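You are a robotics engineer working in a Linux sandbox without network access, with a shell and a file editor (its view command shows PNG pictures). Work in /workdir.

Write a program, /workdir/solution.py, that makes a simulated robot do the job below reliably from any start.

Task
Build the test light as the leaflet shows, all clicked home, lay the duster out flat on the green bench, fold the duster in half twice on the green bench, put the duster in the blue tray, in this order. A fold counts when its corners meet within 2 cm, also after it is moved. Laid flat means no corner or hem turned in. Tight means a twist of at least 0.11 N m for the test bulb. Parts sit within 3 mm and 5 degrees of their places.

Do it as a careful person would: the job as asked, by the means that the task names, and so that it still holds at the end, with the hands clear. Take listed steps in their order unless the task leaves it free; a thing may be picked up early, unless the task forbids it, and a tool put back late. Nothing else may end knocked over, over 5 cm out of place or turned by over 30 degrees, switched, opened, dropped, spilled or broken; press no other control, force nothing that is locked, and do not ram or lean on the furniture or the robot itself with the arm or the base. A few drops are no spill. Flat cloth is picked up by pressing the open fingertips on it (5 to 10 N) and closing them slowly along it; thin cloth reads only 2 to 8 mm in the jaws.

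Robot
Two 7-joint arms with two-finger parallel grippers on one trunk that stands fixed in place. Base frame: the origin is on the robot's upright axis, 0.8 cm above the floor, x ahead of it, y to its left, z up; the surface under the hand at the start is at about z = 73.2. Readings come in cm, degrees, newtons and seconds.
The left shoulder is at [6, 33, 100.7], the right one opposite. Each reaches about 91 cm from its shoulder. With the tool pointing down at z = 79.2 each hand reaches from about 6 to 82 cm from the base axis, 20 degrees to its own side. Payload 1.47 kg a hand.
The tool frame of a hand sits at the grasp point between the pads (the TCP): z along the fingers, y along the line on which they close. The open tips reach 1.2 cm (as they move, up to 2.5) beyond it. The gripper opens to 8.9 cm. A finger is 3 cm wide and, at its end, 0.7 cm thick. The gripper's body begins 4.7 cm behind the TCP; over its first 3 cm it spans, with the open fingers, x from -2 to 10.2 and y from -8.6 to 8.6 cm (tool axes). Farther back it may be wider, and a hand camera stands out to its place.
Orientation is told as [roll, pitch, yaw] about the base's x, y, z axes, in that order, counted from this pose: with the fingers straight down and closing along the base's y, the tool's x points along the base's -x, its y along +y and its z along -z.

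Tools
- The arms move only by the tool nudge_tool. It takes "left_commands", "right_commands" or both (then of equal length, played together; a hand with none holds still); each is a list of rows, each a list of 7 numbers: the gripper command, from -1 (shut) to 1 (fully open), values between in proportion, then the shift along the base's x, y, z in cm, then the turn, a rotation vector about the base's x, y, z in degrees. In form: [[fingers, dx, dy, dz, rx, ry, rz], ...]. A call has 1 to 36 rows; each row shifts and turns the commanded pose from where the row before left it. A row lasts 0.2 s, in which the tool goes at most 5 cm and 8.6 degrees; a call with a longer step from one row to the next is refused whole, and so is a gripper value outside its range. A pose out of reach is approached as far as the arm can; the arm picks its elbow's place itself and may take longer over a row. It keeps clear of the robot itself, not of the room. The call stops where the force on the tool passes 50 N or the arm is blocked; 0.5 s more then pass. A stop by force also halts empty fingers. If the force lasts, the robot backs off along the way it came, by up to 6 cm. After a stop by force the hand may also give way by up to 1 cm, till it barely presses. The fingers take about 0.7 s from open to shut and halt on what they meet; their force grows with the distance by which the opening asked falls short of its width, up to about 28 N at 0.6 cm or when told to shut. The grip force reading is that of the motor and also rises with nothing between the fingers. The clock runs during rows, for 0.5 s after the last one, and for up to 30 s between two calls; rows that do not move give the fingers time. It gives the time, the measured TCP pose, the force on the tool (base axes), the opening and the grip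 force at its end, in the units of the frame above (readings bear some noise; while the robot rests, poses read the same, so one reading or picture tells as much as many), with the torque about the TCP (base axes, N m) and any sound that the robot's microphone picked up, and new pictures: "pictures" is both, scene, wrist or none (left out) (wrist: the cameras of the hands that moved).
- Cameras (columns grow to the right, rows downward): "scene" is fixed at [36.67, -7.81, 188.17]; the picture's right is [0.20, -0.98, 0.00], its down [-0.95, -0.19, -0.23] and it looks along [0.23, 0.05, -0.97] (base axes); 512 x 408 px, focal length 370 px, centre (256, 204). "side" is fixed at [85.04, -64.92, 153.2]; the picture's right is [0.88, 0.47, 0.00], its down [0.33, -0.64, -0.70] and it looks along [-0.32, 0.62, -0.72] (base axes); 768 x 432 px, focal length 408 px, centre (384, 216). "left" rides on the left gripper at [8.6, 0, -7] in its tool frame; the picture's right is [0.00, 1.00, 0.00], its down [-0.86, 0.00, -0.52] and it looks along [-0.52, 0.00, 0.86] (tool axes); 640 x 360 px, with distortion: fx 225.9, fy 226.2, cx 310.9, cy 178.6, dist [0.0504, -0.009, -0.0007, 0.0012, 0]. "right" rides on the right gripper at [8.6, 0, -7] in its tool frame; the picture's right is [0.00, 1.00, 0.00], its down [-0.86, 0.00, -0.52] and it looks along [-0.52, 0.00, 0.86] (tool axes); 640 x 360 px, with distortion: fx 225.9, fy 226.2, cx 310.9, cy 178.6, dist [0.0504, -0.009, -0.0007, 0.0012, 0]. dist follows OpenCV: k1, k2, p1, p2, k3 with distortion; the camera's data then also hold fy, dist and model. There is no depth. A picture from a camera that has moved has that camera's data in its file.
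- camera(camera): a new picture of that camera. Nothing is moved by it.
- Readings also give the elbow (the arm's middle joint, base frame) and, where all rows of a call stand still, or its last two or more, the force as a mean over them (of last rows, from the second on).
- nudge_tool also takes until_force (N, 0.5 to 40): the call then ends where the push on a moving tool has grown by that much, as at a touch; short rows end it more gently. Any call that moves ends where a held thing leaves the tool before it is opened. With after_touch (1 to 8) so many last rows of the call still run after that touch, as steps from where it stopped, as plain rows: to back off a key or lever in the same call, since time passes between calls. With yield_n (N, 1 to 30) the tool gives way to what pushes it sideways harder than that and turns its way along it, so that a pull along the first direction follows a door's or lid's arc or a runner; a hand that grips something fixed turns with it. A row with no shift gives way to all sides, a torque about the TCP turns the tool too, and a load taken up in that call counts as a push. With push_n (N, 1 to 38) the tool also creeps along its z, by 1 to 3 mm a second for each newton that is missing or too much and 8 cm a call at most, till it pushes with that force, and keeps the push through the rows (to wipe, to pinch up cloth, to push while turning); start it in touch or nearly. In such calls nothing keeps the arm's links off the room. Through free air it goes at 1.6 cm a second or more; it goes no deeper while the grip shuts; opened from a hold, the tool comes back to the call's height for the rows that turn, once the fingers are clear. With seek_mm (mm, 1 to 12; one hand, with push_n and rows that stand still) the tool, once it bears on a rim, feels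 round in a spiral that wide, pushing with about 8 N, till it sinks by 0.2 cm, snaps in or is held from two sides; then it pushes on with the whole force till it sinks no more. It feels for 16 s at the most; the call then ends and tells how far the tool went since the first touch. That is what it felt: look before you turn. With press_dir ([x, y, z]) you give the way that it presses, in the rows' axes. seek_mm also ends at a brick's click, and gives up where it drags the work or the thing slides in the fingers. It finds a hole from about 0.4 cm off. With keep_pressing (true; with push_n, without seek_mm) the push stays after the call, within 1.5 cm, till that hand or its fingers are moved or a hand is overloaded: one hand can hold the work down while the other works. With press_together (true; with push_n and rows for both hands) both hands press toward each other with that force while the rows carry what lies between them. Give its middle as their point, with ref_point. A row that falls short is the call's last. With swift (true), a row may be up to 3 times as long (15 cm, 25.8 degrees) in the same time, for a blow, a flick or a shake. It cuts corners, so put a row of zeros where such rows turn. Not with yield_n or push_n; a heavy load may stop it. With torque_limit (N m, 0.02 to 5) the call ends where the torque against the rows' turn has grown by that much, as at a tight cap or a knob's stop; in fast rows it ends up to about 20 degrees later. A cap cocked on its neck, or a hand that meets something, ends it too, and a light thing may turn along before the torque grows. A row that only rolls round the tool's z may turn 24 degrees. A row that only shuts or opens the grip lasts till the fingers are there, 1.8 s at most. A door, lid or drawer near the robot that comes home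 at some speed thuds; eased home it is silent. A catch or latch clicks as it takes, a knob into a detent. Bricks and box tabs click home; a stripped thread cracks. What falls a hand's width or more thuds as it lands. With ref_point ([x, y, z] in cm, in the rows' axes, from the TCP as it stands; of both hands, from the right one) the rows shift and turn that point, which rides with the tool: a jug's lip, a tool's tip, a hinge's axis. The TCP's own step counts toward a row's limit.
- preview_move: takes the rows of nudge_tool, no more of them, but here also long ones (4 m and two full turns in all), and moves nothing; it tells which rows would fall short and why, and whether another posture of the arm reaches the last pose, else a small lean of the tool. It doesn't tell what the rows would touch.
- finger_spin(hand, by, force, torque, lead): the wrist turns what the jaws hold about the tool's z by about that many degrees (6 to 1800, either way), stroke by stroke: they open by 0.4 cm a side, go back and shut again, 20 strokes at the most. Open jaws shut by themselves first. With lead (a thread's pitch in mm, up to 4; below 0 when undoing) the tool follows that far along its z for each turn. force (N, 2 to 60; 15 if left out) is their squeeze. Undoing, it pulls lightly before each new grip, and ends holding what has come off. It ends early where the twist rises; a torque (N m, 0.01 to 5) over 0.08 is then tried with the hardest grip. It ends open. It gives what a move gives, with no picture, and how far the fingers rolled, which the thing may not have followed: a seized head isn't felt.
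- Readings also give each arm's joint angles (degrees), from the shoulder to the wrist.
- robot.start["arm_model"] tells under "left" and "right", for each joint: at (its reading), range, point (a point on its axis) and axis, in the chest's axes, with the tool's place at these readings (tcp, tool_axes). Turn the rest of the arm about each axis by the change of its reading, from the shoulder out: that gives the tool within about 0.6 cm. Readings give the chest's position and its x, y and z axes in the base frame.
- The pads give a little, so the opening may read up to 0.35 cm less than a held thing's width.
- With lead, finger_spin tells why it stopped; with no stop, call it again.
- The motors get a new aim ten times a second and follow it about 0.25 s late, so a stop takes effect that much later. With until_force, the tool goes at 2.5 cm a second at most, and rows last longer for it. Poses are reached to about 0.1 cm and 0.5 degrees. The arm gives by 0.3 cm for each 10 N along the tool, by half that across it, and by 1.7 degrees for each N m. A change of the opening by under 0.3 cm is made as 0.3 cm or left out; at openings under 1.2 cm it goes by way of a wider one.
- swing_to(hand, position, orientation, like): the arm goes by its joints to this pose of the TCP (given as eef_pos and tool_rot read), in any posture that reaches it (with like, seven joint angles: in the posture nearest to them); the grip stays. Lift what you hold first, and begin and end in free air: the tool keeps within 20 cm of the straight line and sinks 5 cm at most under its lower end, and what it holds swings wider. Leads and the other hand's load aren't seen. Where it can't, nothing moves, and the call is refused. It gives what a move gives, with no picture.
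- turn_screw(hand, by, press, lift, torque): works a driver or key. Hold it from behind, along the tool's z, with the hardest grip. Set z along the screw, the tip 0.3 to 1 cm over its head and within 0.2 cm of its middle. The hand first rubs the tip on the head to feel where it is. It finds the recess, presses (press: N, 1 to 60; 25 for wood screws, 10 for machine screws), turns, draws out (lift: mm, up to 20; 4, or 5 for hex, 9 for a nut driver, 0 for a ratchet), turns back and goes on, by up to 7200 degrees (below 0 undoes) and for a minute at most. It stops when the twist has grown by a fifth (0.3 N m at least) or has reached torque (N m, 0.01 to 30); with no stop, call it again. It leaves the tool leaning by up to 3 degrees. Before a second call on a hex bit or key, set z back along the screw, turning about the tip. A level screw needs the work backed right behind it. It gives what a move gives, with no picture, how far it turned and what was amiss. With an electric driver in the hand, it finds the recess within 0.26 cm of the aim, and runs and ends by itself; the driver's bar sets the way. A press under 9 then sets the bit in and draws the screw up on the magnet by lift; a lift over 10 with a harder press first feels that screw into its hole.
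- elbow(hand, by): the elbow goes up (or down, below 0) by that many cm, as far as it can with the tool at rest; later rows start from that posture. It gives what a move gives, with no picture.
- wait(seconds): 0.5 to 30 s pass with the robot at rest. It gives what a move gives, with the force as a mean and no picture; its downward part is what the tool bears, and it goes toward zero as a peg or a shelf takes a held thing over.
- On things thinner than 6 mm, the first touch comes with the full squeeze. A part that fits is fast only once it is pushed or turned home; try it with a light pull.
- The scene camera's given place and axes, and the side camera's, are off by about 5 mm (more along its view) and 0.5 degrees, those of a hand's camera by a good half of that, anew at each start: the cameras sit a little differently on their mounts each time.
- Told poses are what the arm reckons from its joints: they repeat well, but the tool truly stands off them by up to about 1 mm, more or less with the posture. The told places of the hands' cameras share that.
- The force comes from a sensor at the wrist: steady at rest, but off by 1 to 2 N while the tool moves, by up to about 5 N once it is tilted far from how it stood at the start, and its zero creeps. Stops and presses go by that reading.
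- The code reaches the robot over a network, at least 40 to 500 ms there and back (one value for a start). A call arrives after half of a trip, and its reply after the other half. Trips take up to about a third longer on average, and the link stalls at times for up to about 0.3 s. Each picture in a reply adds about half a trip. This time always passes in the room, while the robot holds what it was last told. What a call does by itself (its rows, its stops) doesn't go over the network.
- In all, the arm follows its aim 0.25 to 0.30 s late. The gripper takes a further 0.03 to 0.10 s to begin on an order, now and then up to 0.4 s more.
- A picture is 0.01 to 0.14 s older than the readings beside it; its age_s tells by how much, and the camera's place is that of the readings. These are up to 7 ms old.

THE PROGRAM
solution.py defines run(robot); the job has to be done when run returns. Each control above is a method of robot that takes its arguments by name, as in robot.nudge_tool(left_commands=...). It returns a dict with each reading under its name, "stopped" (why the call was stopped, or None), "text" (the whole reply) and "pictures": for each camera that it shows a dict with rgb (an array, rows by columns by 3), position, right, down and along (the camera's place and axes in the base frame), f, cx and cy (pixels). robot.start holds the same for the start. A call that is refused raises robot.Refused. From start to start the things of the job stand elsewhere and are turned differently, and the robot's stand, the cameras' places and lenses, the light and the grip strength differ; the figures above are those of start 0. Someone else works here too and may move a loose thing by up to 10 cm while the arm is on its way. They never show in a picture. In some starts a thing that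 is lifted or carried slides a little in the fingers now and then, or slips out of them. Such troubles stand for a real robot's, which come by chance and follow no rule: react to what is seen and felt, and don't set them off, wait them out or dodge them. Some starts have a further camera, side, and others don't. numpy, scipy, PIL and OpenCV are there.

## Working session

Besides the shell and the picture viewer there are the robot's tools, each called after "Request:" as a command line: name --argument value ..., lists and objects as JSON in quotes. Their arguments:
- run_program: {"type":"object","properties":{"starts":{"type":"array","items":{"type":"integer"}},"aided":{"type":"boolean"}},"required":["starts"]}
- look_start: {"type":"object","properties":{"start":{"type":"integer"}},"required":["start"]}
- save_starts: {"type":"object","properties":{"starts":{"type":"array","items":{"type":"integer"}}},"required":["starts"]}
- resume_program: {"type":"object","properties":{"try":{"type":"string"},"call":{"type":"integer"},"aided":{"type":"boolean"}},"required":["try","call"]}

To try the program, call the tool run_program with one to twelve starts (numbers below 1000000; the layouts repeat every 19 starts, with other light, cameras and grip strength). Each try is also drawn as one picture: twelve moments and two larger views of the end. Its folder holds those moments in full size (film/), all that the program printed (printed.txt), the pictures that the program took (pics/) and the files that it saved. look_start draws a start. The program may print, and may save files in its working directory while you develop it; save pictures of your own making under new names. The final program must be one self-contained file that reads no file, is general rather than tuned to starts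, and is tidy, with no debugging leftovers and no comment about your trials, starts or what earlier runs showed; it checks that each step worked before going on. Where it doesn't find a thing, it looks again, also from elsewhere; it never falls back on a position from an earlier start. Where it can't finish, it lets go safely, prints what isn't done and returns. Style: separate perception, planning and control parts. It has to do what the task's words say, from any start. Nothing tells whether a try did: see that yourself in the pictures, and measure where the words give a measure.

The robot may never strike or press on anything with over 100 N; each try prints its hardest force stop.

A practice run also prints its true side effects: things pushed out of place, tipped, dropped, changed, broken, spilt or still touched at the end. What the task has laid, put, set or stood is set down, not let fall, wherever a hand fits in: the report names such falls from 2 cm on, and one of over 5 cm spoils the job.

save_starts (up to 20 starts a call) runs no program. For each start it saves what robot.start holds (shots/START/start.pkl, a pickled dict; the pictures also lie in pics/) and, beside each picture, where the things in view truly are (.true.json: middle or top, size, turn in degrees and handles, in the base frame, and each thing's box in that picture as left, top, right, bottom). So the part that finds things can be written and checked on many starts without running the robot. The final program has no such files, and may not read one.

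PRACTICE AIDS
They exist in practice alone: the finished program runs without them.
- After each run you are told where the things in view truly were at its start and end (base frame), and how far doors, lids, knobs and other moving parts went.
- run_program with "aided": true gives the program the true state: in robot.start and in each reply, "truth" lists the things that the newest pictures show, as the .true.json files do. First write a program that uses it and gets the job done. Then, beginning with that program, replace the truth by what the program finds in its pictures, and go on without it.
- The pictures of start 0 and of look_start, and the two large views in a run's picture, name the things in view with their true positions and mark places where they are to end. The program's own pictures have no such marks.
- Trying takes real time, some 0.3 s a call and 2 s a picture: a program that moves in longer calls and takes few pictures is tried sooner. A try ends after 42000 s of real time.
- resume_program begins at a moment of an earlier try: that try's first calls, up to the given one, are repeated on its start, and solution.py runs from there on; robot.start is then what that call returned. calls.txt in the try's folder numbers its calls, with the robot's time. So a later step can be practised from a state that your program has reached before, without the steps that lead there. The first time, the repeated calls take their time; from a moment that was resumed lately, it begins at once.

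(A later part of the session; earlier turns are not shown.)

Request:
resume_program --try "074_start10" --call 101 --aided true

```text
start 10: the program ran to its end; ended at 440 s after 118 calls; force stops 0; side effects: none; picture: runs/147_start10/film.png
truly, at the start (base frame, cm): skirt ring middle [42.9, -14.4, 73.9], turned -165.0 degrees; bulb holder middle [73.3, -5.7, 75.0], turned 55.0 degrees; test bulb middle [46.6, 0.5, 75.0], turned 160.0 degrees; switch module middle [69.5, -13.2, 74.2], turned 115.0 degrees; fuse bridge middle [62.4, 3.1, 73.7], turned 36.0 degrees; pilot neon middle [49.5, -9.0, 73.7], turned 156.0 degrees; probe terminal middle [60.5, -23.7, 73.7], turned 92.0 degrees; duster middle [54.9, 20.9, 74.7], its own corners [[49.1, 29.4, 73.1], [50.1, 19.6, 73.2], [55.7, 14.1, 75.4], [60.2, 25.5, 73.1]], 30% lying open; green bench top [65.2, -29.4, 73.0], turned -98.0 degrees; blue tray top [61.2, 45.5, 73.4], turned -98.0 degrees; solder reel middle [50.1, -39.3, 77.4], turned -98.0 degrees; folded beige shorts middle [46.5, -41.3, 75.4], turned -97.0 degrees; folded beige shorts middle [44.5, -42.5, 73.8], turned -100.0 degrees; leaflet middle [89.4, -8.0, 86.3], turned -93.0 degrees; red tape middle [42.4, -46.7, 77.2], turned -98.0 degrees; dish middle [67.5, -47.9, 74.1], turned -98.0 degrees
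truly, at the end (base frame, cm): skirt ring middle [42.9, -14.4, 73.9], turned -165.0 degrees; bulb holder middle [73.3, -5.7, 75.0], turned 55.0 degrees; test bulb middle [47.5, -0.3, 75.0], turned -90.0 degrees; switch module middle [69.5, -13.2, 74.2], turned 115.0 degrees; fuse bridge middle [63.0, 1.5, 73.7], turned 1.0 degrees; pilot neon middle [49.5, -9.0, 73.7], turned 156.0 degrees; probe terminal middle [60.5, -23.7, 73.7], turned 92.0 degrees; duster middle [49.8, 18.9, 73.3], its own corners [[39.9, 34.0, 73.5], [37.0, 6.7, 73.1], [60.2, 4.1, 73.4], [63.0, 31.1, 73.2]], 86% lying open; green bench top [65.2, -29.4, 73.0], turned -98.0 degrees; blue tray top [61.2, 45.5, 73.4], turned -98.0 degrees; red tape middle [42.4, -46.7, 77.2], turned -98.0 degrees; folded beige shorts middle [46.5, -41.3, 75.4], turned -97.0 degrees; solder reel middle [50.1, -39.3, 77.4], turned -98.0 degrees; folded beige shorts middle [44.5, -42.5, 73.8], turned -100.0 degrees; dish middle [67.5, -47.9, 74.1], turned -98.0 degrees; grey shorts middle [45.4, -83.5, 76.4], its own corners (two of the hem, then the upper outer ends) [[41.1, -81.8, 73.2], [40.1, -94.8, 73.2], [50.4, -96.2, 73.6], [55.1, -81.9, 73.3]], the middle of its top edge [46.4, -91.3, 73.2], 18% lying open
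```

```bash
cd /workdir && ./last.sh 14
```

```text
1.3 1 -24 0 15 -12 1 0 0 25 10 -23.6 40.7 -0.3 -24. 13.3 0.1
 0.16 0.9 0.1 2.0 0.16 -0.6 0.0 0.4
1.7 1 -24 0 15 -12 1 0 0 25 10 -24. 40.4 -0.7 -24.3 13.5 -0.3
 0.2 1.5 0.0 1.7 0.16 -0.4 -0.0 -0.0
1.0 1 -24 0 15 -12 1 0 0 25 10 -23.3 40.6 0.1 -23.6 13.4 0. 
 0.2 1.5 -0.0 1.9 0.16 -0.3 0.0 0.1
1.3 1 -24 0 15 -12 1 0 0 15 10 -24.2 40.5 0.4 -24.2 13.4 -0.2
 0.2 1.3 0.0 2.0 0.16 -1.0 0.1 -0.4
1.5 1 -24 0 15 -12 1 0 0 20 10 -23.9 40.5 0.2 -24. 13.2 -0.5
 0.2 1.0 0.1 1.4 0.16 -0.3 0.0 -0.1
```

```bash
cd /workdir && sed -i 's/(10, 0, -12), (0,))/(10, 0, -12))/' src/55_fold.py && ./build.sh && python /tmp/a.py; ./cl.sh 141_start60 . 12 | tail -8; python - <<'E'
import cv2,glob,pickle,numpy as np
fs=[f for f in sorted(glob.glob('/workdir/runs/141_start60/v/*')) if 622<pickle.load(open(f,'rb'))['call']<631]
cv2.imwrite('/workdir/m.png',np.hstack([cv2.imdecode(pickle.load(open(f,'rb'))['png'],1)[:,100:540] for f in fs]))
E
```

```text
58 1.3 []
58 3 []
58 5 []
58 7 [(-1, 24, 15, -12, 14)]
58 9 [(-1, 17, 15, -12, 11), (-1, 24, 15, -12, 13)]
64 1.3 [(-1, 17, 15, -12, 27), (-1, 24, 15, -12, 28)]
64 3 [(-1, 17, 15, -12, 22), (-1, 24, 15, -12, 25)]
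64 5 [(-1, 17, 15, -12, 9), (-1, 24, 15, -12, 12), (-1, 10, 20, -12, 20)]
64 7 [(-1, 10, 20, -12, 6), (-1, 17, 15, -12, 9), (-1, 24, 15, -12, 12)]
64 9 [(-1, 0, 25, -12, 4), (-1, 10, 20, -12, 6), (-1, 17, 15, -12, 9)]
73 1.3 [(1, -24, 15, -12, 14)]
73 3 []
73 5 []
73 7 []
73 9 []
look 60 #611 f1 0.52 v96 1 a0.98 -11.7 26.8 13.3 13.4 27. 27.4 -6.9 -6.8 -7.0 -6.7 -13.4 13.7 14.2 -13.2 0.1 0.1 -0.0 -0.0
look 60 #623 f1 0.51 v98 1 a0.99 -10.4 24.1 13.4 13.3 27.2 27.6 -6.7 -6.7 -6.8 -6.5 -13.6 13.6 14.1 -13.3 -0.0 0.1 -0.0 -0.1 oh1.6/1.1
 plan l-0:0/25:10>30 w179 c1
 scoop #628 l 0.0 y24 z 2.8
PRINT #630 The duster: its hem wasnt caught well; looking again.
look 60 #638 f1 0.51 v102 1 a1.00 -10.4 23.9 13.3 13.4 27.4 27.9 -7.1 -6.8 -6.8 -6.9 -13.5 13.7 14.2 -13.2 -0.0 0.1 -0.0 -0.1 oh1.5/1.1
look 60 #650 f1 0.51 v104 1 a0.98 -10.3 23.8 13.4 13.3 27.4 27.3 -7.1 -7.0 -7.1 -7.0 -13.5 13.5 13.9 -13.2 0.1 -0.0 -0.3 -0.0 oh1.4/1.4
 plan l-0:0/25:10>30 w179 c1
```

View /workdir/m.png

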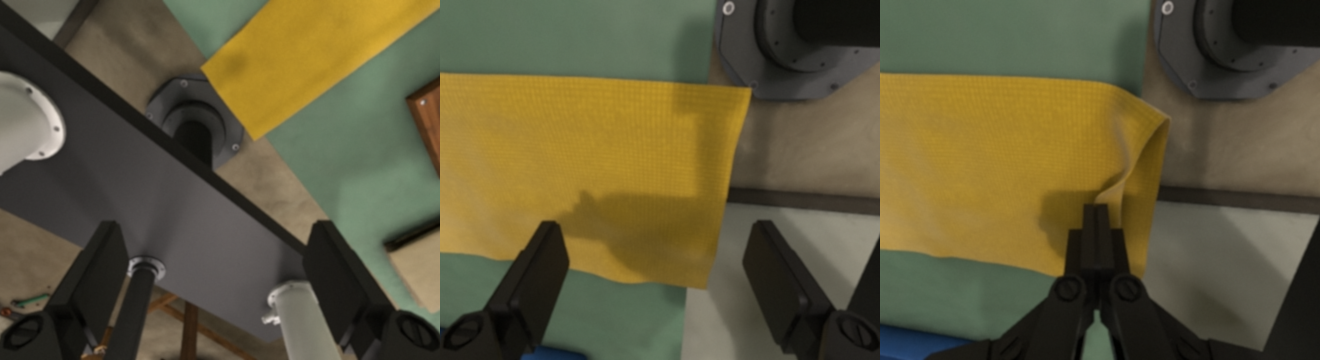

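```bash
cd /workdir && cat > /tmp/e.py <<'E'
import sys; sys.path.insert(0,'dev'); from ed import *
sub('10','''OVERHANG = 1.7  # How far a hem juts over the bench's front edge to be scooped up.
CORNER_INSETS = 1.3, 2.2  # How far from its side the duster is held at a corner, by turns.''','''THIN_OVERHANG, THICK_OVERHANG = 1.45, 1.9  # How far a single and a folded hem jut over the bench's edge to be scooped up.
CORNER_INSETS = 1.7, 4.5, 7  # How far from its side the flat duster is held; the less the better.''')
sub('55','''    hand: object
    aside: float
''','''    hand: object
    overhang: float
    aside: float
''')
sub('55','edge = OVERHANG - 0.3','edge = self.overhang - 0.3')
sub('55','(OVERHANG + 1.1,','(self.overhang + 1.3,')
sub('55','scene.low[0] - OVERHANG, {}','scene.low[0], {}')
sub('55','''    def scoops(self, hand, y, aside=0):''','''    def scoops(self, hand, hem, aside=0):''')
sub('55','abs(y + aside - hand','abs(hem[1] + aside - hand')
sub('55','Scoop(hand, aside, facing','Scoop(hand, self.edge - hem[0], aside, facing')
sub('55','offer.taking((self.edge, y, 0), BACK)','offer.taking(at_height(hem, 0), BACK)')
sub('55','def carry(self, scoops, y, along','def carry(self, scoops, start, along')
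sub('55','start, best = np.array([self.edge, y, 0]), None','start, best = at_height(start, 0), None')
block('55','    def first_fold(','    def second_fold(','''    def first_fold(self, width):
        """Both hands let the duster hang from its near corners, lay its lower half down and bring their hem back over it."""
        limits = BOARD_SIZE[1] / 2 + width / 2 + 0.8, apply(self.scene.tray, TRAY)[:, 1].min() - width / 2 - 0.8
        hang, landings, carries = DUSTER_SIDE - GRIP_DEPTH, [], []
        approach = np.array([(0, 2.8), (0, 1.5), (4, -0.8), (8, -3.7), (15.5, -12.5)]) + (-HEM_RUN, hang)
        for way_up, depth, aside in itertools.product((1, -1), (10, 13, 16, 20, 24, 28), (0, -2, 2)):
            middle = np.array([self.edge + depth + way_up, np.mean(limits) + aside])
            if self.room(middle, (width / 2 + 2, width)) > 0.5:
                hem = at_height(middle - way_up * BACK * width / 4, 0)
                landings.append((hem, way_up * BACK, way_up, depth / 8 + abs(aside) + max(self.edge + 8 - hem[0], 0)))
        for inset, y in itertools.product(CORNER_INSETS, np.linspace(*limits, 3)):
            start, cost = (self.edge - THIN_OVERHANG, y), 5 * (inset - CORNER_INSETS[0])
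            if any(carry and carry.cost < cost + 5 for carry in carries):
                break
            pairs = itertools.product(self.scoops(self.hands[0], start, width / 2 - inset),
                                      self.scoops(self.hands[1], start, CORNER_INSETS[0] - width / 2))
            for pair in itertools.islice(filter(keep_apart, sorted(pairs, key=lambda pair: pair[0].cost + pair[1].cost)), 2):
                offers = [(*landing[:3], landing[3] + cost) for landing in landings]
                carries.append(self.carry(pair, start, BACK, [(7, 4), (12, 10)], approach, offers, roomy=2))
        return easiest(carries)

''')
sub('55','self.scoops(hand, ends[0, 1]','self.scoops(hand, ends[0]',0)
sub('55','self.carry([scoop], ends[0, 1]','self.carry([scoop], ends[0]',0)
sub('55','np.full_like(ys, self.edge + size / 2)','np.full_like(ys, self.edge - THICK_OVERHANG - 0.15 + size / 2)')
sub('80','abs(self.planner.edge + 0.2 - ends[0, 0]) < 0.65','-0.4 < self.planner.edge - ends[0, 0] - THICK_OVERHANG < 0.7')
block('80','        near, inset = duster','        if not carry:','''        near = duster.corners()[0]
        carry = self.planner.first_fold(length(near[0] - near[1]))
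''')
block('80','        team.move(*carry.way[-3:-1]','    def fold_second','''        spread = self.draw_taut(team)
        swing = pose_of(at_height(spread, 0)) @ carry.way[-3:]
        team.move(*swing[:2], step=4.99)
        team.move(swing[2], step=1.8)
        offsets = self.find_hem(team, carry, DUSTER_SIDE)
        skew = (offsets[0] - offsets[1]) @ carry.along / DUSTER_SIDE
        self.fold_over(team, carry, spread + [offsets.mean(0) + scoop.aside * skew * carry.along for scoop in carry.scoops])

    @staticmethod
    def draw_taut(team):
        """Parts the hands till the hem between them pulls, so that it can't flop over. Tells how far each is to stay out."""
        before, outward = team.poses, np.array([(0, 1), (0, -1)])
        team.move(pose_of(at_height(1.3 * outward, 0)) @ before, step=0.08, until_force=3)
        return (team.poses - before)[:, :2, 3] - 0.15 * outward

''')
sub('dev/fold1.py','first_fold(27.4,1.3)','first_fold(27.4)'); sub('dev/why5.py','first_fold(27.4,1.3)','first_fold(27.4)')
open('dev/trace.py','a').write('''
def taut(x,t):
    t.hands[0].view(); C=corners(t.hands[0].frame); C=C[np.argsort(C[:,2])]; log('  taut #%d'%_N[0],x[:,1],*[h.read('wrist_force')[1] for h in t.hands],'%.1f'%length(C[2]-C[3]),*(C[:2]-t.poses[:,:3,3].mean(0)*[1,1,0]).round(1))
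after_static(Folder,'draw_taut',taut)
''')
E
python /tmp/e.py; cat > dev/v.py <<'E'
LIMIT[0]=400; STOP=1; RESUME={72:'141_start72/c560'}
E
./build.sh dev/trace.py dev/x1.py dev/v.py
```

```text
(no output)
```

Request:
resume_program --try "141_start72" --call 560 --aided true

```text
start 72: the program ran to its end; ended at 1100 s after 38 calls; force stops 0; side effects: none; picture: runs/148_start72/film.png
truly, at the start (base frame, cm): skirt ring middle [40.3, -15.8, 75.3], turned 154.0 degrees; bulb holder middle [47.6, -14.9, 76.4], turned 41.0 degrees; test bulb middle [71.5, -17.4, 76.3], turned -80.0 degrees; switch module middle [42.3, 3.6, 75.5], turned 33.0 degrees; fuse bridge middle [72.3, 3.3, 75.1], turned 74.0 degrees; pilot neon middle [53.0, -0.2, 75.1], turned -151.0 degrees; probe terminal middle [78.1, 6.5, 75.1], turned 135.0 degrees; duster middle [60.0, 13.0, 76.5], its own corners [[52.0, 18.4, 74.4], [55.0, 9.6, 74.5], [57.7, 8.0, 79.2], [62.5, 18.9, 74.4]], 23% lying open; green bench top [68.7, -27.0, 74.4], turned -97.0 degrees; blue tray top [62.6, 47.8, 74.8], turned -97.0 degrees; solder reel middle [53.9, -37.3, 78.7], turned -97.0 degrees; folded beige shorts middle [50.4, -39.4, 76.8], turned -96.0 degrees; folded beige shorts middle [48.3, -40.7, 75.1], turned -98.0 degrees; red tape middle [46.5, -44.9, 78.6], turned -97.0 degrees
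truly, at the end (base frame, cm): skirt ring middle [59.1, -2.0, 79.3], turned -132.0 degrees; bulb holder middle [59.1, -2.0, 78.6], turned 114.0 degrees; test bulb middle [59.1, -2.0, 82.3], turned 77.0 degrees; switch module middle [58.5, -7.6, 77.7], turned -97.0 degrees; fuse bridge middle [59.8, -13.1, 77.7], turned -97.0 degrees; pilot neon middle [56.1, -10.8, 77.6], turned -87.0 degrees; probe terminal middle [55.7, -13.8, 77.8], turned -67.0 degrees; duster middle [59.0, 18.3, 74.6], its own corners [[53.0, 32.7, 74.4], [50.1, 5.6, 74.4], [52.1, 5.0, 74.4], [54.6, 31.9, 74.4]], 53% lying open; green bench top [68.7, -27.0, 74.4], turned -97.0 degrees; blue tray top [62.6, 47.8, 74.8], turned -97.0 degrees; red tape middle [46.5, -44.9, 78.6], turned -97.0 degrees; folded beige shorts middle [50.4, -39.4, 76.8], turned -96.0 degrees; solder reel middle [53.9, -37.3, 78.7], turned -97.0 degrees; folded beige shorts middle [48.3, -40.7, 75.1], turned -98.0 degrees; blue tray middle [62.6, 47.8, 75.8], turned -97.0 degrees; dish middle [71.6, -45.4, 75.5], turned -97.0 degrees
```

```bash
cd /workdir && ./last.sh 14
```

```text
look 72 #6 f0 0.95 v2 1 a0.96 -6.7 27.8 
 at edge #14 -23.9 43.6 0.2 -23.9 16.6 0.2 5.7 4.3
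 plan l+-10:0/20:10>18 r+0:0/25:10>30 w0 c8
 scoop #18 l 0.16 0.16 y42 z 3.9 3.0
 taut #22  0.79 -0.71 -2.1 2.1 26.5  0.9 11.8 1.2  1.5 -14.9 2.1
 hem #27 -8. 27. -0.1 -1.8 1.0 -1.2 true -0.7 11.6 -0.0 0.8 -15.4 -0.0  0.9 -0.1 0.9 -0.4 0. -0. 
look 72 #34 f1 2.09 v8 1 a1.03 -2.7 25.3 13.6 14.  27.5 28.  -7.3 -7.5 -5.5 -5.6 13.7 -13.6 -14.0 13.1 -0.0 -0.0 -0.0 -0.0
```

```bash
cd /workdir && ./build.sh dev/trace.py dev/x1.py dev/z.py dev/v.py
```

```text
(no output)
```

Request:
resume_program --try "141_start72" --call 560 --aided true

```text
start 72: the program ran to its end; ended at 1109 s after 58 calls; force stops 0; side effects: none; picture: runs/149_start72/film.png
truly, at the start (base frame, cm): skirt ring middle [40.3, -15.8, 75.3], turned 154.0 degrees; bulb holder middle [47.6, -14.9, 76.4], turned 41.0 degrees; test bulb middle [71.5, -17.4, 76.3], turned -80.0 degrees; switch module middle [42.3, 3.6, 75.5], turned 33.0 degrees; fuse bridge middle [72.3, 3.3, 75.1], turned 74.0 degrees; pilot neon middle [53.0, -0.2, 75.1], turned -151.0 degrees; probe terminal middle [78.1, 6.5, 75.1], turned 135.0 degrees; duster middle [60.0, 13.0, 76.5], its own corners [[52.0, 18.4, 74.4], [55.0, 9.6, 74.5], [57.7, 8.0, 79.2], [62.5, 18.9, 74.4]], 23% lying open; green bench top [68.7, -27.0, 74.4], turned -97.0 degrees; blue tray top [62.6, 47.8, 74.8], turned -97.0 degrees; solder reel middle [53.9, -37.3, 78.7], turned -97.0 degrees; folded beige shorts middle [50.4, -39.4, 76.8], turned -96.0 degrees; folded beige shorts middle [48.3, -40.7, 75.1], turned -98.0 degrees; red tape middle [46.5, -44.9, 78.6], turned -97.0 degrees
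truly, at the end (base frame, cm): skirt ring middle [59.1, -2.0, 79.3], turned -132.0 degrees; bulb holder middle [59.1, -2.0, 78.6], turned 114.0 degrees; test bulb middle [59.1, -2.0, 82.3], turned 77.0 degrees; switch module middle [58.5, -7.6, 77.7], turned -97.0 degrees; fuse bridge middle [59.8, -13.1, 77.7], turned -97.0 degrees; pilot neon middle [56.1, -10.8, 77.6], turned -87.0 degrees; probe terminal middle [55.7, -13.8, 77.8], turned -67.0 degrees; duster middle [59.4, 17.7, 74.6], its own corners [[55.4, 32.7, 74.5], [50.0, 6.2, 74.4], [50.6, 5.2, 74.4], [55.5, 31.7, 74.4]], 50% lying open; green bench top [68.7, -27.0, 74.4], turned -97.0 degrees; blue tray top [62.6, 47.8, 74.8], turned -97.0 degrees; red tape middle [46.5, -44.9, 78.6], turned -97.0 degrees; folded beige shorts middle [50.4, -39.4, 76.8], turned -96.0 degrees; solder reel middle [53.9, -37.3, 78.7], turned -97.0 degrees; folded beige shorts middle [48.3, -40.7, 75.1], turned -98.0 degrees; blue tray middle [62.6, 47.8, 75.8], turned -97.0 degrees; dish middle [71.6, -45.4, 75.5], turned -97.0 degrees
```

```bash
cd /workdir && ./last.sh 10 _l
```

```text
 taut #22  0.78 -0.83 -2.3 1.8 26.8  1. 11.4 0.8  1.6 -15.3 2.1
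 hem #27 -8. 27. -0.4 -1.9 0.8 -1.2 true -0.9 11.6 -0.0 0.6 -15.4 -0.0  1.2 -0.1 1.1 -0.3 0. -0. 
 a  4.4 39.2 12.9 11 -0.3 1.2 14.2 |  4.3 14.2 12.7 18 -0.7 -0.3 15.  |
 0 -0.1 37.7 8.9 14 -0.4 1.2 10.2 |  0.8 12.6 8.7 24 -1. -0.3 10.9 |
 1 -4.1 37.7 5.1 18 -0.4 1.2 6.4 | -3.1 12.6 5.  30 -1.2 -0.3 7.1 |
 2 -6.1 37.7 2.5 18 -0.4 1.2 3.9 | -5.2 12.6 2.4 30 -1.2 -0.3 4.5 |
 3 -6.2 37.7 1.1 18 -0.5 1.2 2.4 | -5.3 12.6 1.  30 -1.2 -0.4 3.  |
 4 -6.9 37.7 1.3 18 -0.6 1.2 1.5 | -6. 12.6 1.3 30 -1.7 -0.1 3.6 |
 5 -7.8 37.7 1.6 18  0.2 0.5 -0.  | -7. 12.6 1.9 30 -2.4 -0.2 2.5 |
look 72 #54 f1 1.17 v22 1 a1.00 -1.7 24.9 13.3 13.4 27.6 28.  -7.2 -7.4 -6.6 -6.9 13.7 -13.3 -14.2 12.8 0.1 -0.0 -0.0 -0.0
```

View /workdir/m.png

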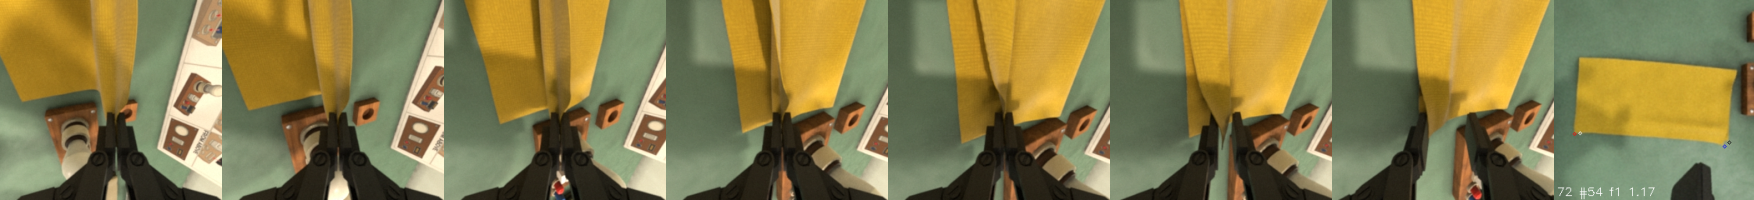

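```bash
cd /workdir && wc -l src/*.py && cat src/55_fold.py
```

```text
   113 src/00_head.py
   177 src/10_models.py
   118 src/20_view.py
    65 src/24_board.py
    90 src/26_parts.py
    92 src/28_bench.py
    81 src/30_cloth.py
    62 src/40_arm.py
   164 src/45_space.py
   219 src/50_grasp.py
   258 src/55_fold.py
   265 src/60_hand.py
    96 src/70_cell.py
   257 src/75_build.py
   207 src/80_duster.py
    26 src/90_run.py
  2290 total
def cloth_poses(space, hand, tips, attitudes, opening, margin=0.5):
    """The easiest poses that bring the fingertips' lowest edge through the points, or None, and their cost.

    `attitudes` offers an azimuth, a lean and a cost for the whole way.
    Off the surface, the hand leans along its arm where that eases its reach.
    """
    best, lowest, easings = None, np.inf, np.array([0, 8, -8, 16, -16, 26, -26, 38, -38])
    leans = easings[:, None, None] * heading(hand.outward(tips)) * (tips[:, 2:] > 1)
    for azimuth, lean, cost in sorted(attitudes, key=lambda offer: offer[2]):
        if cost >= lowest:
            break
        rotations = np.array([[attitude(azimuth, lean + more) for more in row] for row in leans])
        to_middle = UP * np.abs(rotations[..., 2, :1]) + at_height(lean / max(length(lean), 12), 0)
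        poses, chosen = tips_at(tips + PAD_HALF_WIDTH * to_middle, rotations, opening), []
        costs = space.strain(hand, poses.reshape(-1, 4, 4)).reshape(poses.shape[:2]) / 2 + np.abs(easings)[:, None] / 24
        for station in range(len(tips)) if cost + costs.min(0).sum() < lowest else ():
            choice, effort = space.cheapest(poses[:, station, None], costs[:, station], opening, margin, 1.2, lowest - cost)
            if choice is None:
                break
            chosen, cost = chosen + [poses[choice, station]], cost + effort
        if len(chosen) == len(tips):
            best, lowest = np.array(chosen), cost
    return best, lowest


def plan_tug(space, hand, duster, way, goal):
    """Poses that press on the duster's corner that points that way, and drag it to the goal or as near as is clear."""
    liking = duster.points @ unit(way) + 10 * duster.sharpness
    for _ in range(6):
        index = np.argmax(liking)
        start = duster.points[index] + 1.4 * duster.inward[index]
        liking[length(duster.points - start) < 2.5] = -np.inf
        outward = heading(hand.outward(start))
        attitudes = [(bearing(goal - start) + flip + angle, outward * lean, abs(angle) / 30 + abs(lean) / 8)
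                     for flip in (0, 180) for angle in (0, 30, -30, 60, -60, 90) for lean in (0, 12, -12, 24, -24, 36)]
        for share in (1, 0.9, 0.8, 0.6):
            way_along = np.linspace(start, start + share * (goal - start), 6)
            tips = at_height(way_along[[0, *range(6), -1]], [7] + [PRESS_HEIGHT] * 6 + [7])
            poses, _ = cloth_poses(space, hand, tips, attitudes, TUG_OPENING, margin=0.8)
            if poses is not None:
                return poses[[0, 1, -2, -1]]
    raise Mishap("there is no room to drag it")


def plan_turn(space, hand, middle, places, angle):
    """Poses that press on the duster's middle and slide it through the places. They turn it by the angle on the first leg."""
    tips = at_height([middle, middle, *places, places[-1]], [7] + [PRESS_HEIGHT] * (len(places) + 1) + [7])
    offers = [tips_at(tips, np.array([attitude(azimuth) for azimuth in azimuths]), TURN_OPENING)
              for azimuths in np.arange(0, 360, 20)[:, None] + angle * (np.arange(len(tips)) > 1)
              if keeps_off_stops(hand, tips, azimuths)]
    choice, _ = space.best(hand, offers, np.zeros(len(offers)), TURN_OPENING, 0.5)
    if choice is None:
        raise Mishap("there is no room to turn it")
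    return offers[choice]


def keeps_off_stops(hand, places, azimuths):
    """Whether the wrist can follow the azimuths through the places without unwinding."""
    return np.ptp(np.round((azimuths - hand.outward(places)) / 360)) == 0


def easiest(plans):
    return min(filter(None, plans), key=lambda plan: plan.cost, default=None)


@dataclass
class Scoop:
    """How a hand takes a hem that juts over the bench's front edge, `aside` of its middle, with the camera `facing` left or right.

    The lower finger dips below the edge, meets the hem and turns it up, so that the fingers take all layers by their faces.
    To spare its arm, the hand may dip with a `roll` to the left, and shut with another roll and less of a `lean`.
    """

    hand: object
    overhang: float
    aside: float
    facing: int
    roll: float
    last_roll: float
    lean: float
    last_lean: float

    OPENINGS, RELEASE = (8.8, 8.8, 8.8, 8.8, 2.6, 1.3, 0, 0), (0, 0, 0, 0, 1.3, 3.6, 3.6)

    def __post_init__(self):
        self.cost = (self.roll ** 2 + self.last_roll ** 2 / 2) / 100 + (25 - self.lean) / 3 + (10 - self.last_lean) / 8

    def poses(self, hem, along, stations, way_up=1, dipping=0):
        """The tool poses for stations: the lower fingertip's run from the hem along the duster, its height, lean and opening."""
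        runs, heights, leans, openings = np.transpose(stations)[..., None]
        left, rolls = way_up * heading(bearing(along) + 90), [self.roll] * dipping + [self.last_roll] * len(runs)
        rotations = np.array([turn(at_height(-way_up * lean * left, 0)) @ attitude(bearing(self.facing * left), roll * left)
                              for lean, roll in zip(leans, rolls)])
        across = rotations[:, :, 1] * np.sign(rotations[0, :2, 1] @ along)
        tips = hem + at_height(runs * along + self.aside * left, 0) + heights * UP
        return tips_at(tips + across * openings / 2, rotations, openings)

    def taking(self, hem, along, onward=()):
        """The poses that take the hem and go on through the runs and heights."""
        dip = min(FULL_OPENING * heading(self.lean)[1] - PAD_HALF_WIDTH * abs(heading(self.roll)[1]) - 0.35, 2.3)
        edge = self.overhang - 0.3
        low = min(dip * heading(self.lean)[1], edge) - 0.3
        runs = -0.8, low, edge, edge + 0.3, 2.65, 2.9, 3.4, 3.5
        heights = 1.6, -dip, min(1.4 * (edge - low) - dip, 1), 1.3, 1.3, 1.3, 1.3, 1.4
        stations = zip(runs, heights, [max(self.last_lean, 0), self.lean, self.lean, 14, *[self.last_lean] * 4], self.OPENINGS)
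        return self.poses(hem, along, [*stations, *((*station, min(self.last_lean, 0), 0) for station in onward)], dipping=4)

    def landing(self, hem, along, way_up, lean, approach):
        """The poses that come through the runs and heights, lay the hem down and slip out from under it."""
        runs, heights = (8.3, 4.3, 2.3, 2.1, 0.9, -1.2, -0.5), (8.8, 5, 2.5, 1, 1, 1, 7)
        stations = zip(runs, heights, [0.8 * lean] + [lean] * 5 + [0.7 * lean], self.RELEASE)
        return self.poses(hem, along, [*((*station, 0.6 * lean, 0) for station in approach), *stations], way_up)

    def pressing(self, hem, along):
        """The pose in which the fingertips are about to press on the duster beside its hem."""
        lean = min(self.last_lean, 0)
        return self.poses(hem, along, [(self.overhang + 1.3, PRESS_HEIGHT - 2.2 * heading(lean)[1], lean, TUG_OPENING)])[0]


def keep_apart(scoops):
    """Whether two hands keep clear of each other while they take a hem."""
    lefts, rights = (scoop.taking((0, 0, 0), BACK)[3::4] for scoop in scoops)
    return all(Space(apply(left, GRIPPER_SKIN), np.inf).clearance([right], 0)[0] > 0.5 for left, right in zip(lefts, rights))


@dataclass
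class Carry:
    """How the hands take a hem, their way from there, and how they lay the duster down. Each station has a pose for each hand."""

    scoops: list
    taking: np.ndarray
    way: np.ndarray
    landing: np.ndarray
    start: np.ndarray
    hem: np.ndarray
    along: np.ndarray
    way_up: int
    cost: float


class FoldPlanner:
    """Plans the carries that begin at the bench's front edge, where the arms' stands are in the way."""

    LEANS = np.array([30, 24, 18, 12, 6])
    LEAN_COSTS = (30 - LEANS) ** 2 / 50

    def __init__(self, scene, hands):
        self.scene, self.hands, self.edge, self.spaces = scene, hands, scene.low[0], {}
        for hand in hands:
            arms = [apply(inverse(hand.frame), (STAND if other is hand else OTHER_ARM) + other.arm.shoulder) for other in hands]
            self.spaces[hand] = scene.space(more=arms)
            self.spaces[hand].straight_wrist_cost = 4

    def room(self, middle, sides):
        """How far a duster with these sides lies from the nearest obstacle."""
        body = grid(middle - np.divide(sides, 2), middle + np.divide(sides, 2), 1)
        return self.spaces[self.hands[0]].tree.query(at_height(body, 0.5))[0].min()

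    def scoops(self, hand, hem, aside=0):
        """The easiest ways for the hand to take a hem whose middle is there: one for each facing and roll."""
        is_far = abs(hem[1] + aside - hand.shoulder[1]) > 50
        ways = itertools.product((1, -1), (0, 10, -10, 17, -17, 24, -24, 30, -30), (25, 20, 15), (10, 0, -12))
        offers = [Scoop(hand, self.edge - hem[0], aside, facing, roll, roll * is_far, *leans) for facing, roll, *leans in ways]
        space, takings, found = self.spaces[hand], np.array([offer.taking(at_height(hem, 0), BACK) for offer in offers]), set()
        poses, which = np.unique(takings.reshape(-1, 4, 4), axis=0, return_inverse=True)
        costs = space.strain(hand, poses)[which.reshape(len(offers), -1)].max(1) + [offer.cost for offer in offers]
        for index in np.argsort(costs)[:np.isfinite(costs).sum()]:
            kind = offers[index].facing, offers[index].roll
            if kind not in found and space.clearance(takings[index], FULL_OPENING).min() > 0.3:
                found.add(kind)
                offers[index].cost = costs[index]
                yield offers[index]

    def best(self, hand, options, costs, opening, roomy=0.6, lowest=np.inf):
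        """The cheapest of the options that the hand can follow, and its cost."""
        costs = np.where([keeps_off_stops(hand, poses[:, :3, 3], bearing(poses[:, :3, 0])) for poses in options], costs, np.inf)
        choice, cost = self.spaces[hand].best(hand, options, costs, opening, 0.2, roomy, lowest)
        return (options[0], np.inf) if choice is None else (options[choice], cost)

    def carry(self, scoops, start, along, onward, approach, landings, roomy=0.6):
        """The easiest carry, or None. The runs and heights of `onward` and `approach` lead from the scoops to the landing.

        Each landing offers a place for the hem, the direction in which the duster lies from there, its way up and a cost.
        """
        start, best = at_height(start, 0), None
        rises = [scoop.taking(start, along, onward) for scoop in scoops]
        effort = sum(self.best(scoop.hand, [rise], scoop.cost, FULL_OPENING)[1] for scoop, rise in zip(scoops, rises))
        for hem, way, way_up, cost in sorted(landings, key=lambda landing: landing[3]):
            paths, cost, lowest = [], cost + effort + 1 - way_up * way @ along, best.cost if best else np.inf
            for scoop, rise in zip(scoops, rises):
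                if cost < lowest:
                    falls = [scoop.landing(hem, way, way_up, lean, approach) for lean in self.LEANS]
                    options = [np.concatenate([scoop.hand.way(rise[-1], fall[0], 9, 48)[11:-1:12], fall]) for fall in falls]
                    fall, cost = self.best(scoop.hand, options, cost + self.LEAN_COSTS, Scoop.RELEASE[-1], roomy, lowest)
                    paths.append(np.concatenate([rise, fall[3:]]))
            if cost < lowest:
                legs = np.split(np.stack(paths, 1), [len(Scoop.OPENINGS), -len(Scoop.RELEASE)])
                best = Carry(scoops, *legs, start, hem[:2], way, way_up, cost)
        return best

    def shifted_landing(self, carry, offsets):
        """The landing with as much of each hand's offset as keeps it clear."""
        shares, paths = np.array([1, 0.75, 0.5, 0]), []
        for scoop, offset in zip(carry.scoops, offsets):
            options = [scoop.landing(at_height(carry.hem + share * offset, 0), carry.along, carry.way_up, lean, [])
                       for share in shares for lean in self.LEANS]
            costs = 20 * (1 - shares[:, None]) * length(offset) + self.LEAN_COSTS
            paths.append(self.best(scoop.hand, options, costs.ravel(), Scoop.RELEASE[-1])[0])
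        return np.stack(paths, 1)

    def first_fold(self, width):
        """Both hands let the duster hang from its near corners, lay its lower half down and bring their hem back over it."""
        limits = BOARD_SIZE[1] / 2 + width / 2 + 0.8, apply(self.scene.tray, TRAY)[:, 1].min() - width / 2 - 0.8
        hang, landings, carries = DUSTER_SIDE - GRIP_DEPTH, [], []
        approach = np.array([(0, 2.8), (0, 1.5), (4, -0.8), (8, -3.7), (15.5, -12.5)]) + (-HEM_RUN, hang)
        for way_up, depth, aside in itertools.product((1, -1), (10, 13, 16, 20, 24, 28), (0, -2, 2)):
            middle = np.array([self.edge + depth + way_up, np.mean(limits) + aside])
            if self.room(middle, (width / 2 + 2, width)) > 0.5:
                hem = at_height(middle - way_up * BACK * width / 4, 0)
                landings.append((hem, way_up * BACK, way_up, depth / 8 + abs(aside) + max(self.edge + 8 - hem[0], 0)))
        for inset, y in itertools.product(CORNER_INSETS, np.linspace(*limits, 3)):
            start, cost = (self.edge - THIN_OVERHANG, y), 5 * (inset - CORNER_INSETS[0])
            if any(carry and carry.cost < cost + 5 for carry in carries):
                break
            pairs = itertools.product(self.scoops(self.hands[0], start, width / 2 - inset),
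                                      self.scoops(self.hands[1], start, CORNER_INSETS[0] - width / 2))
            for pair in itertools.islice(filter(keep_apart, sorted(pairs, key=lambda pair: pair[0].cost + pair[1].cost)), 2):
                offers = [(*landing[:3], landing[3] + cost) for landing in landings]
                carries.append(self.carry(pair, start, BACK, [(7, 4), (12, 10)], approach, offers, roomy=2))
        return easiest(carries)

    def second_fold(self, ends):
        """One hand takes the strip's near end over to its far end. If that is far off, it draws the strip nearer as it rises."""
        back = unit(ends[0] - ends[1])
        scoops = [scoop for hand in self.hands for scoop in itertools.islice(self.scoops(hand, ends[0]), 2)]
        return easiest(self.carry([scoop], ends[0], -back, [(5.4 - pull / 2, 5), (8.5 - pull, 10), (13.7 - pull, 10.5)], [],
                                  [(at_height(ends[1] + max(pull - 2.3, 0) * back, 0), back, -1, pull ** 2 / 30)])
                       for scoop in scoops for pull in (0, 6, 10, 14))

    def stow(self, ends, aside):
        """The hand beside the tray lays the folded duster in it with its crease first. Turning it over would shift its layers."""
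        hand, tray, size = self.hands[0], self.scene.tray, DUSTER_SIDE / 2
        landings = [(at_height(tray[:2, 3] - (size / 2 - 1.3) * way, TRAY_FLOOR), way, way_up, 8 * (1 - way_up))
                    for way in heading(bearing(tray[:3, 0]) + np.arange(0, 360, 90)) for way_up in (1, -1)]
        return easiest(self.carry([scoop], ends[0], unit(ends[1] - ends[0]), [(5.4, 5), (9, 10), (size, 17)], [(size, 17), (size, 13)],
                                  landings) for scoop in itertools.islice(self.scoops(hand, ends[0], aside), 2))

    def scooping_place(self, plan, size):
        """Where at the front edge the plan is easiest to carry out, for a duster of that length, even if it lies a little aside."""
        ys, costs = np.arange(0, self.scene.tray[1, 3], 2), []
        places = np.stack([np.full_like(ys, self.edge - THICK_OVERHANG - 0.15 + size / 2), ys], 1)
        for place in places:
            is_free = self.room(place, (size, DUSTER_SIDE / 2)) > 0.7
            carry = is_free and plan(place + np.outer((-size / 2, size / 2), BACK))
            costs.append(carry.cost if carry else 50 if is_free else 100)
        return places[1 + np.argmin(np.convolve(costs + np.abs(ys - ys.mean()) / 8, (1, 3, 1), "valid"))]
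```

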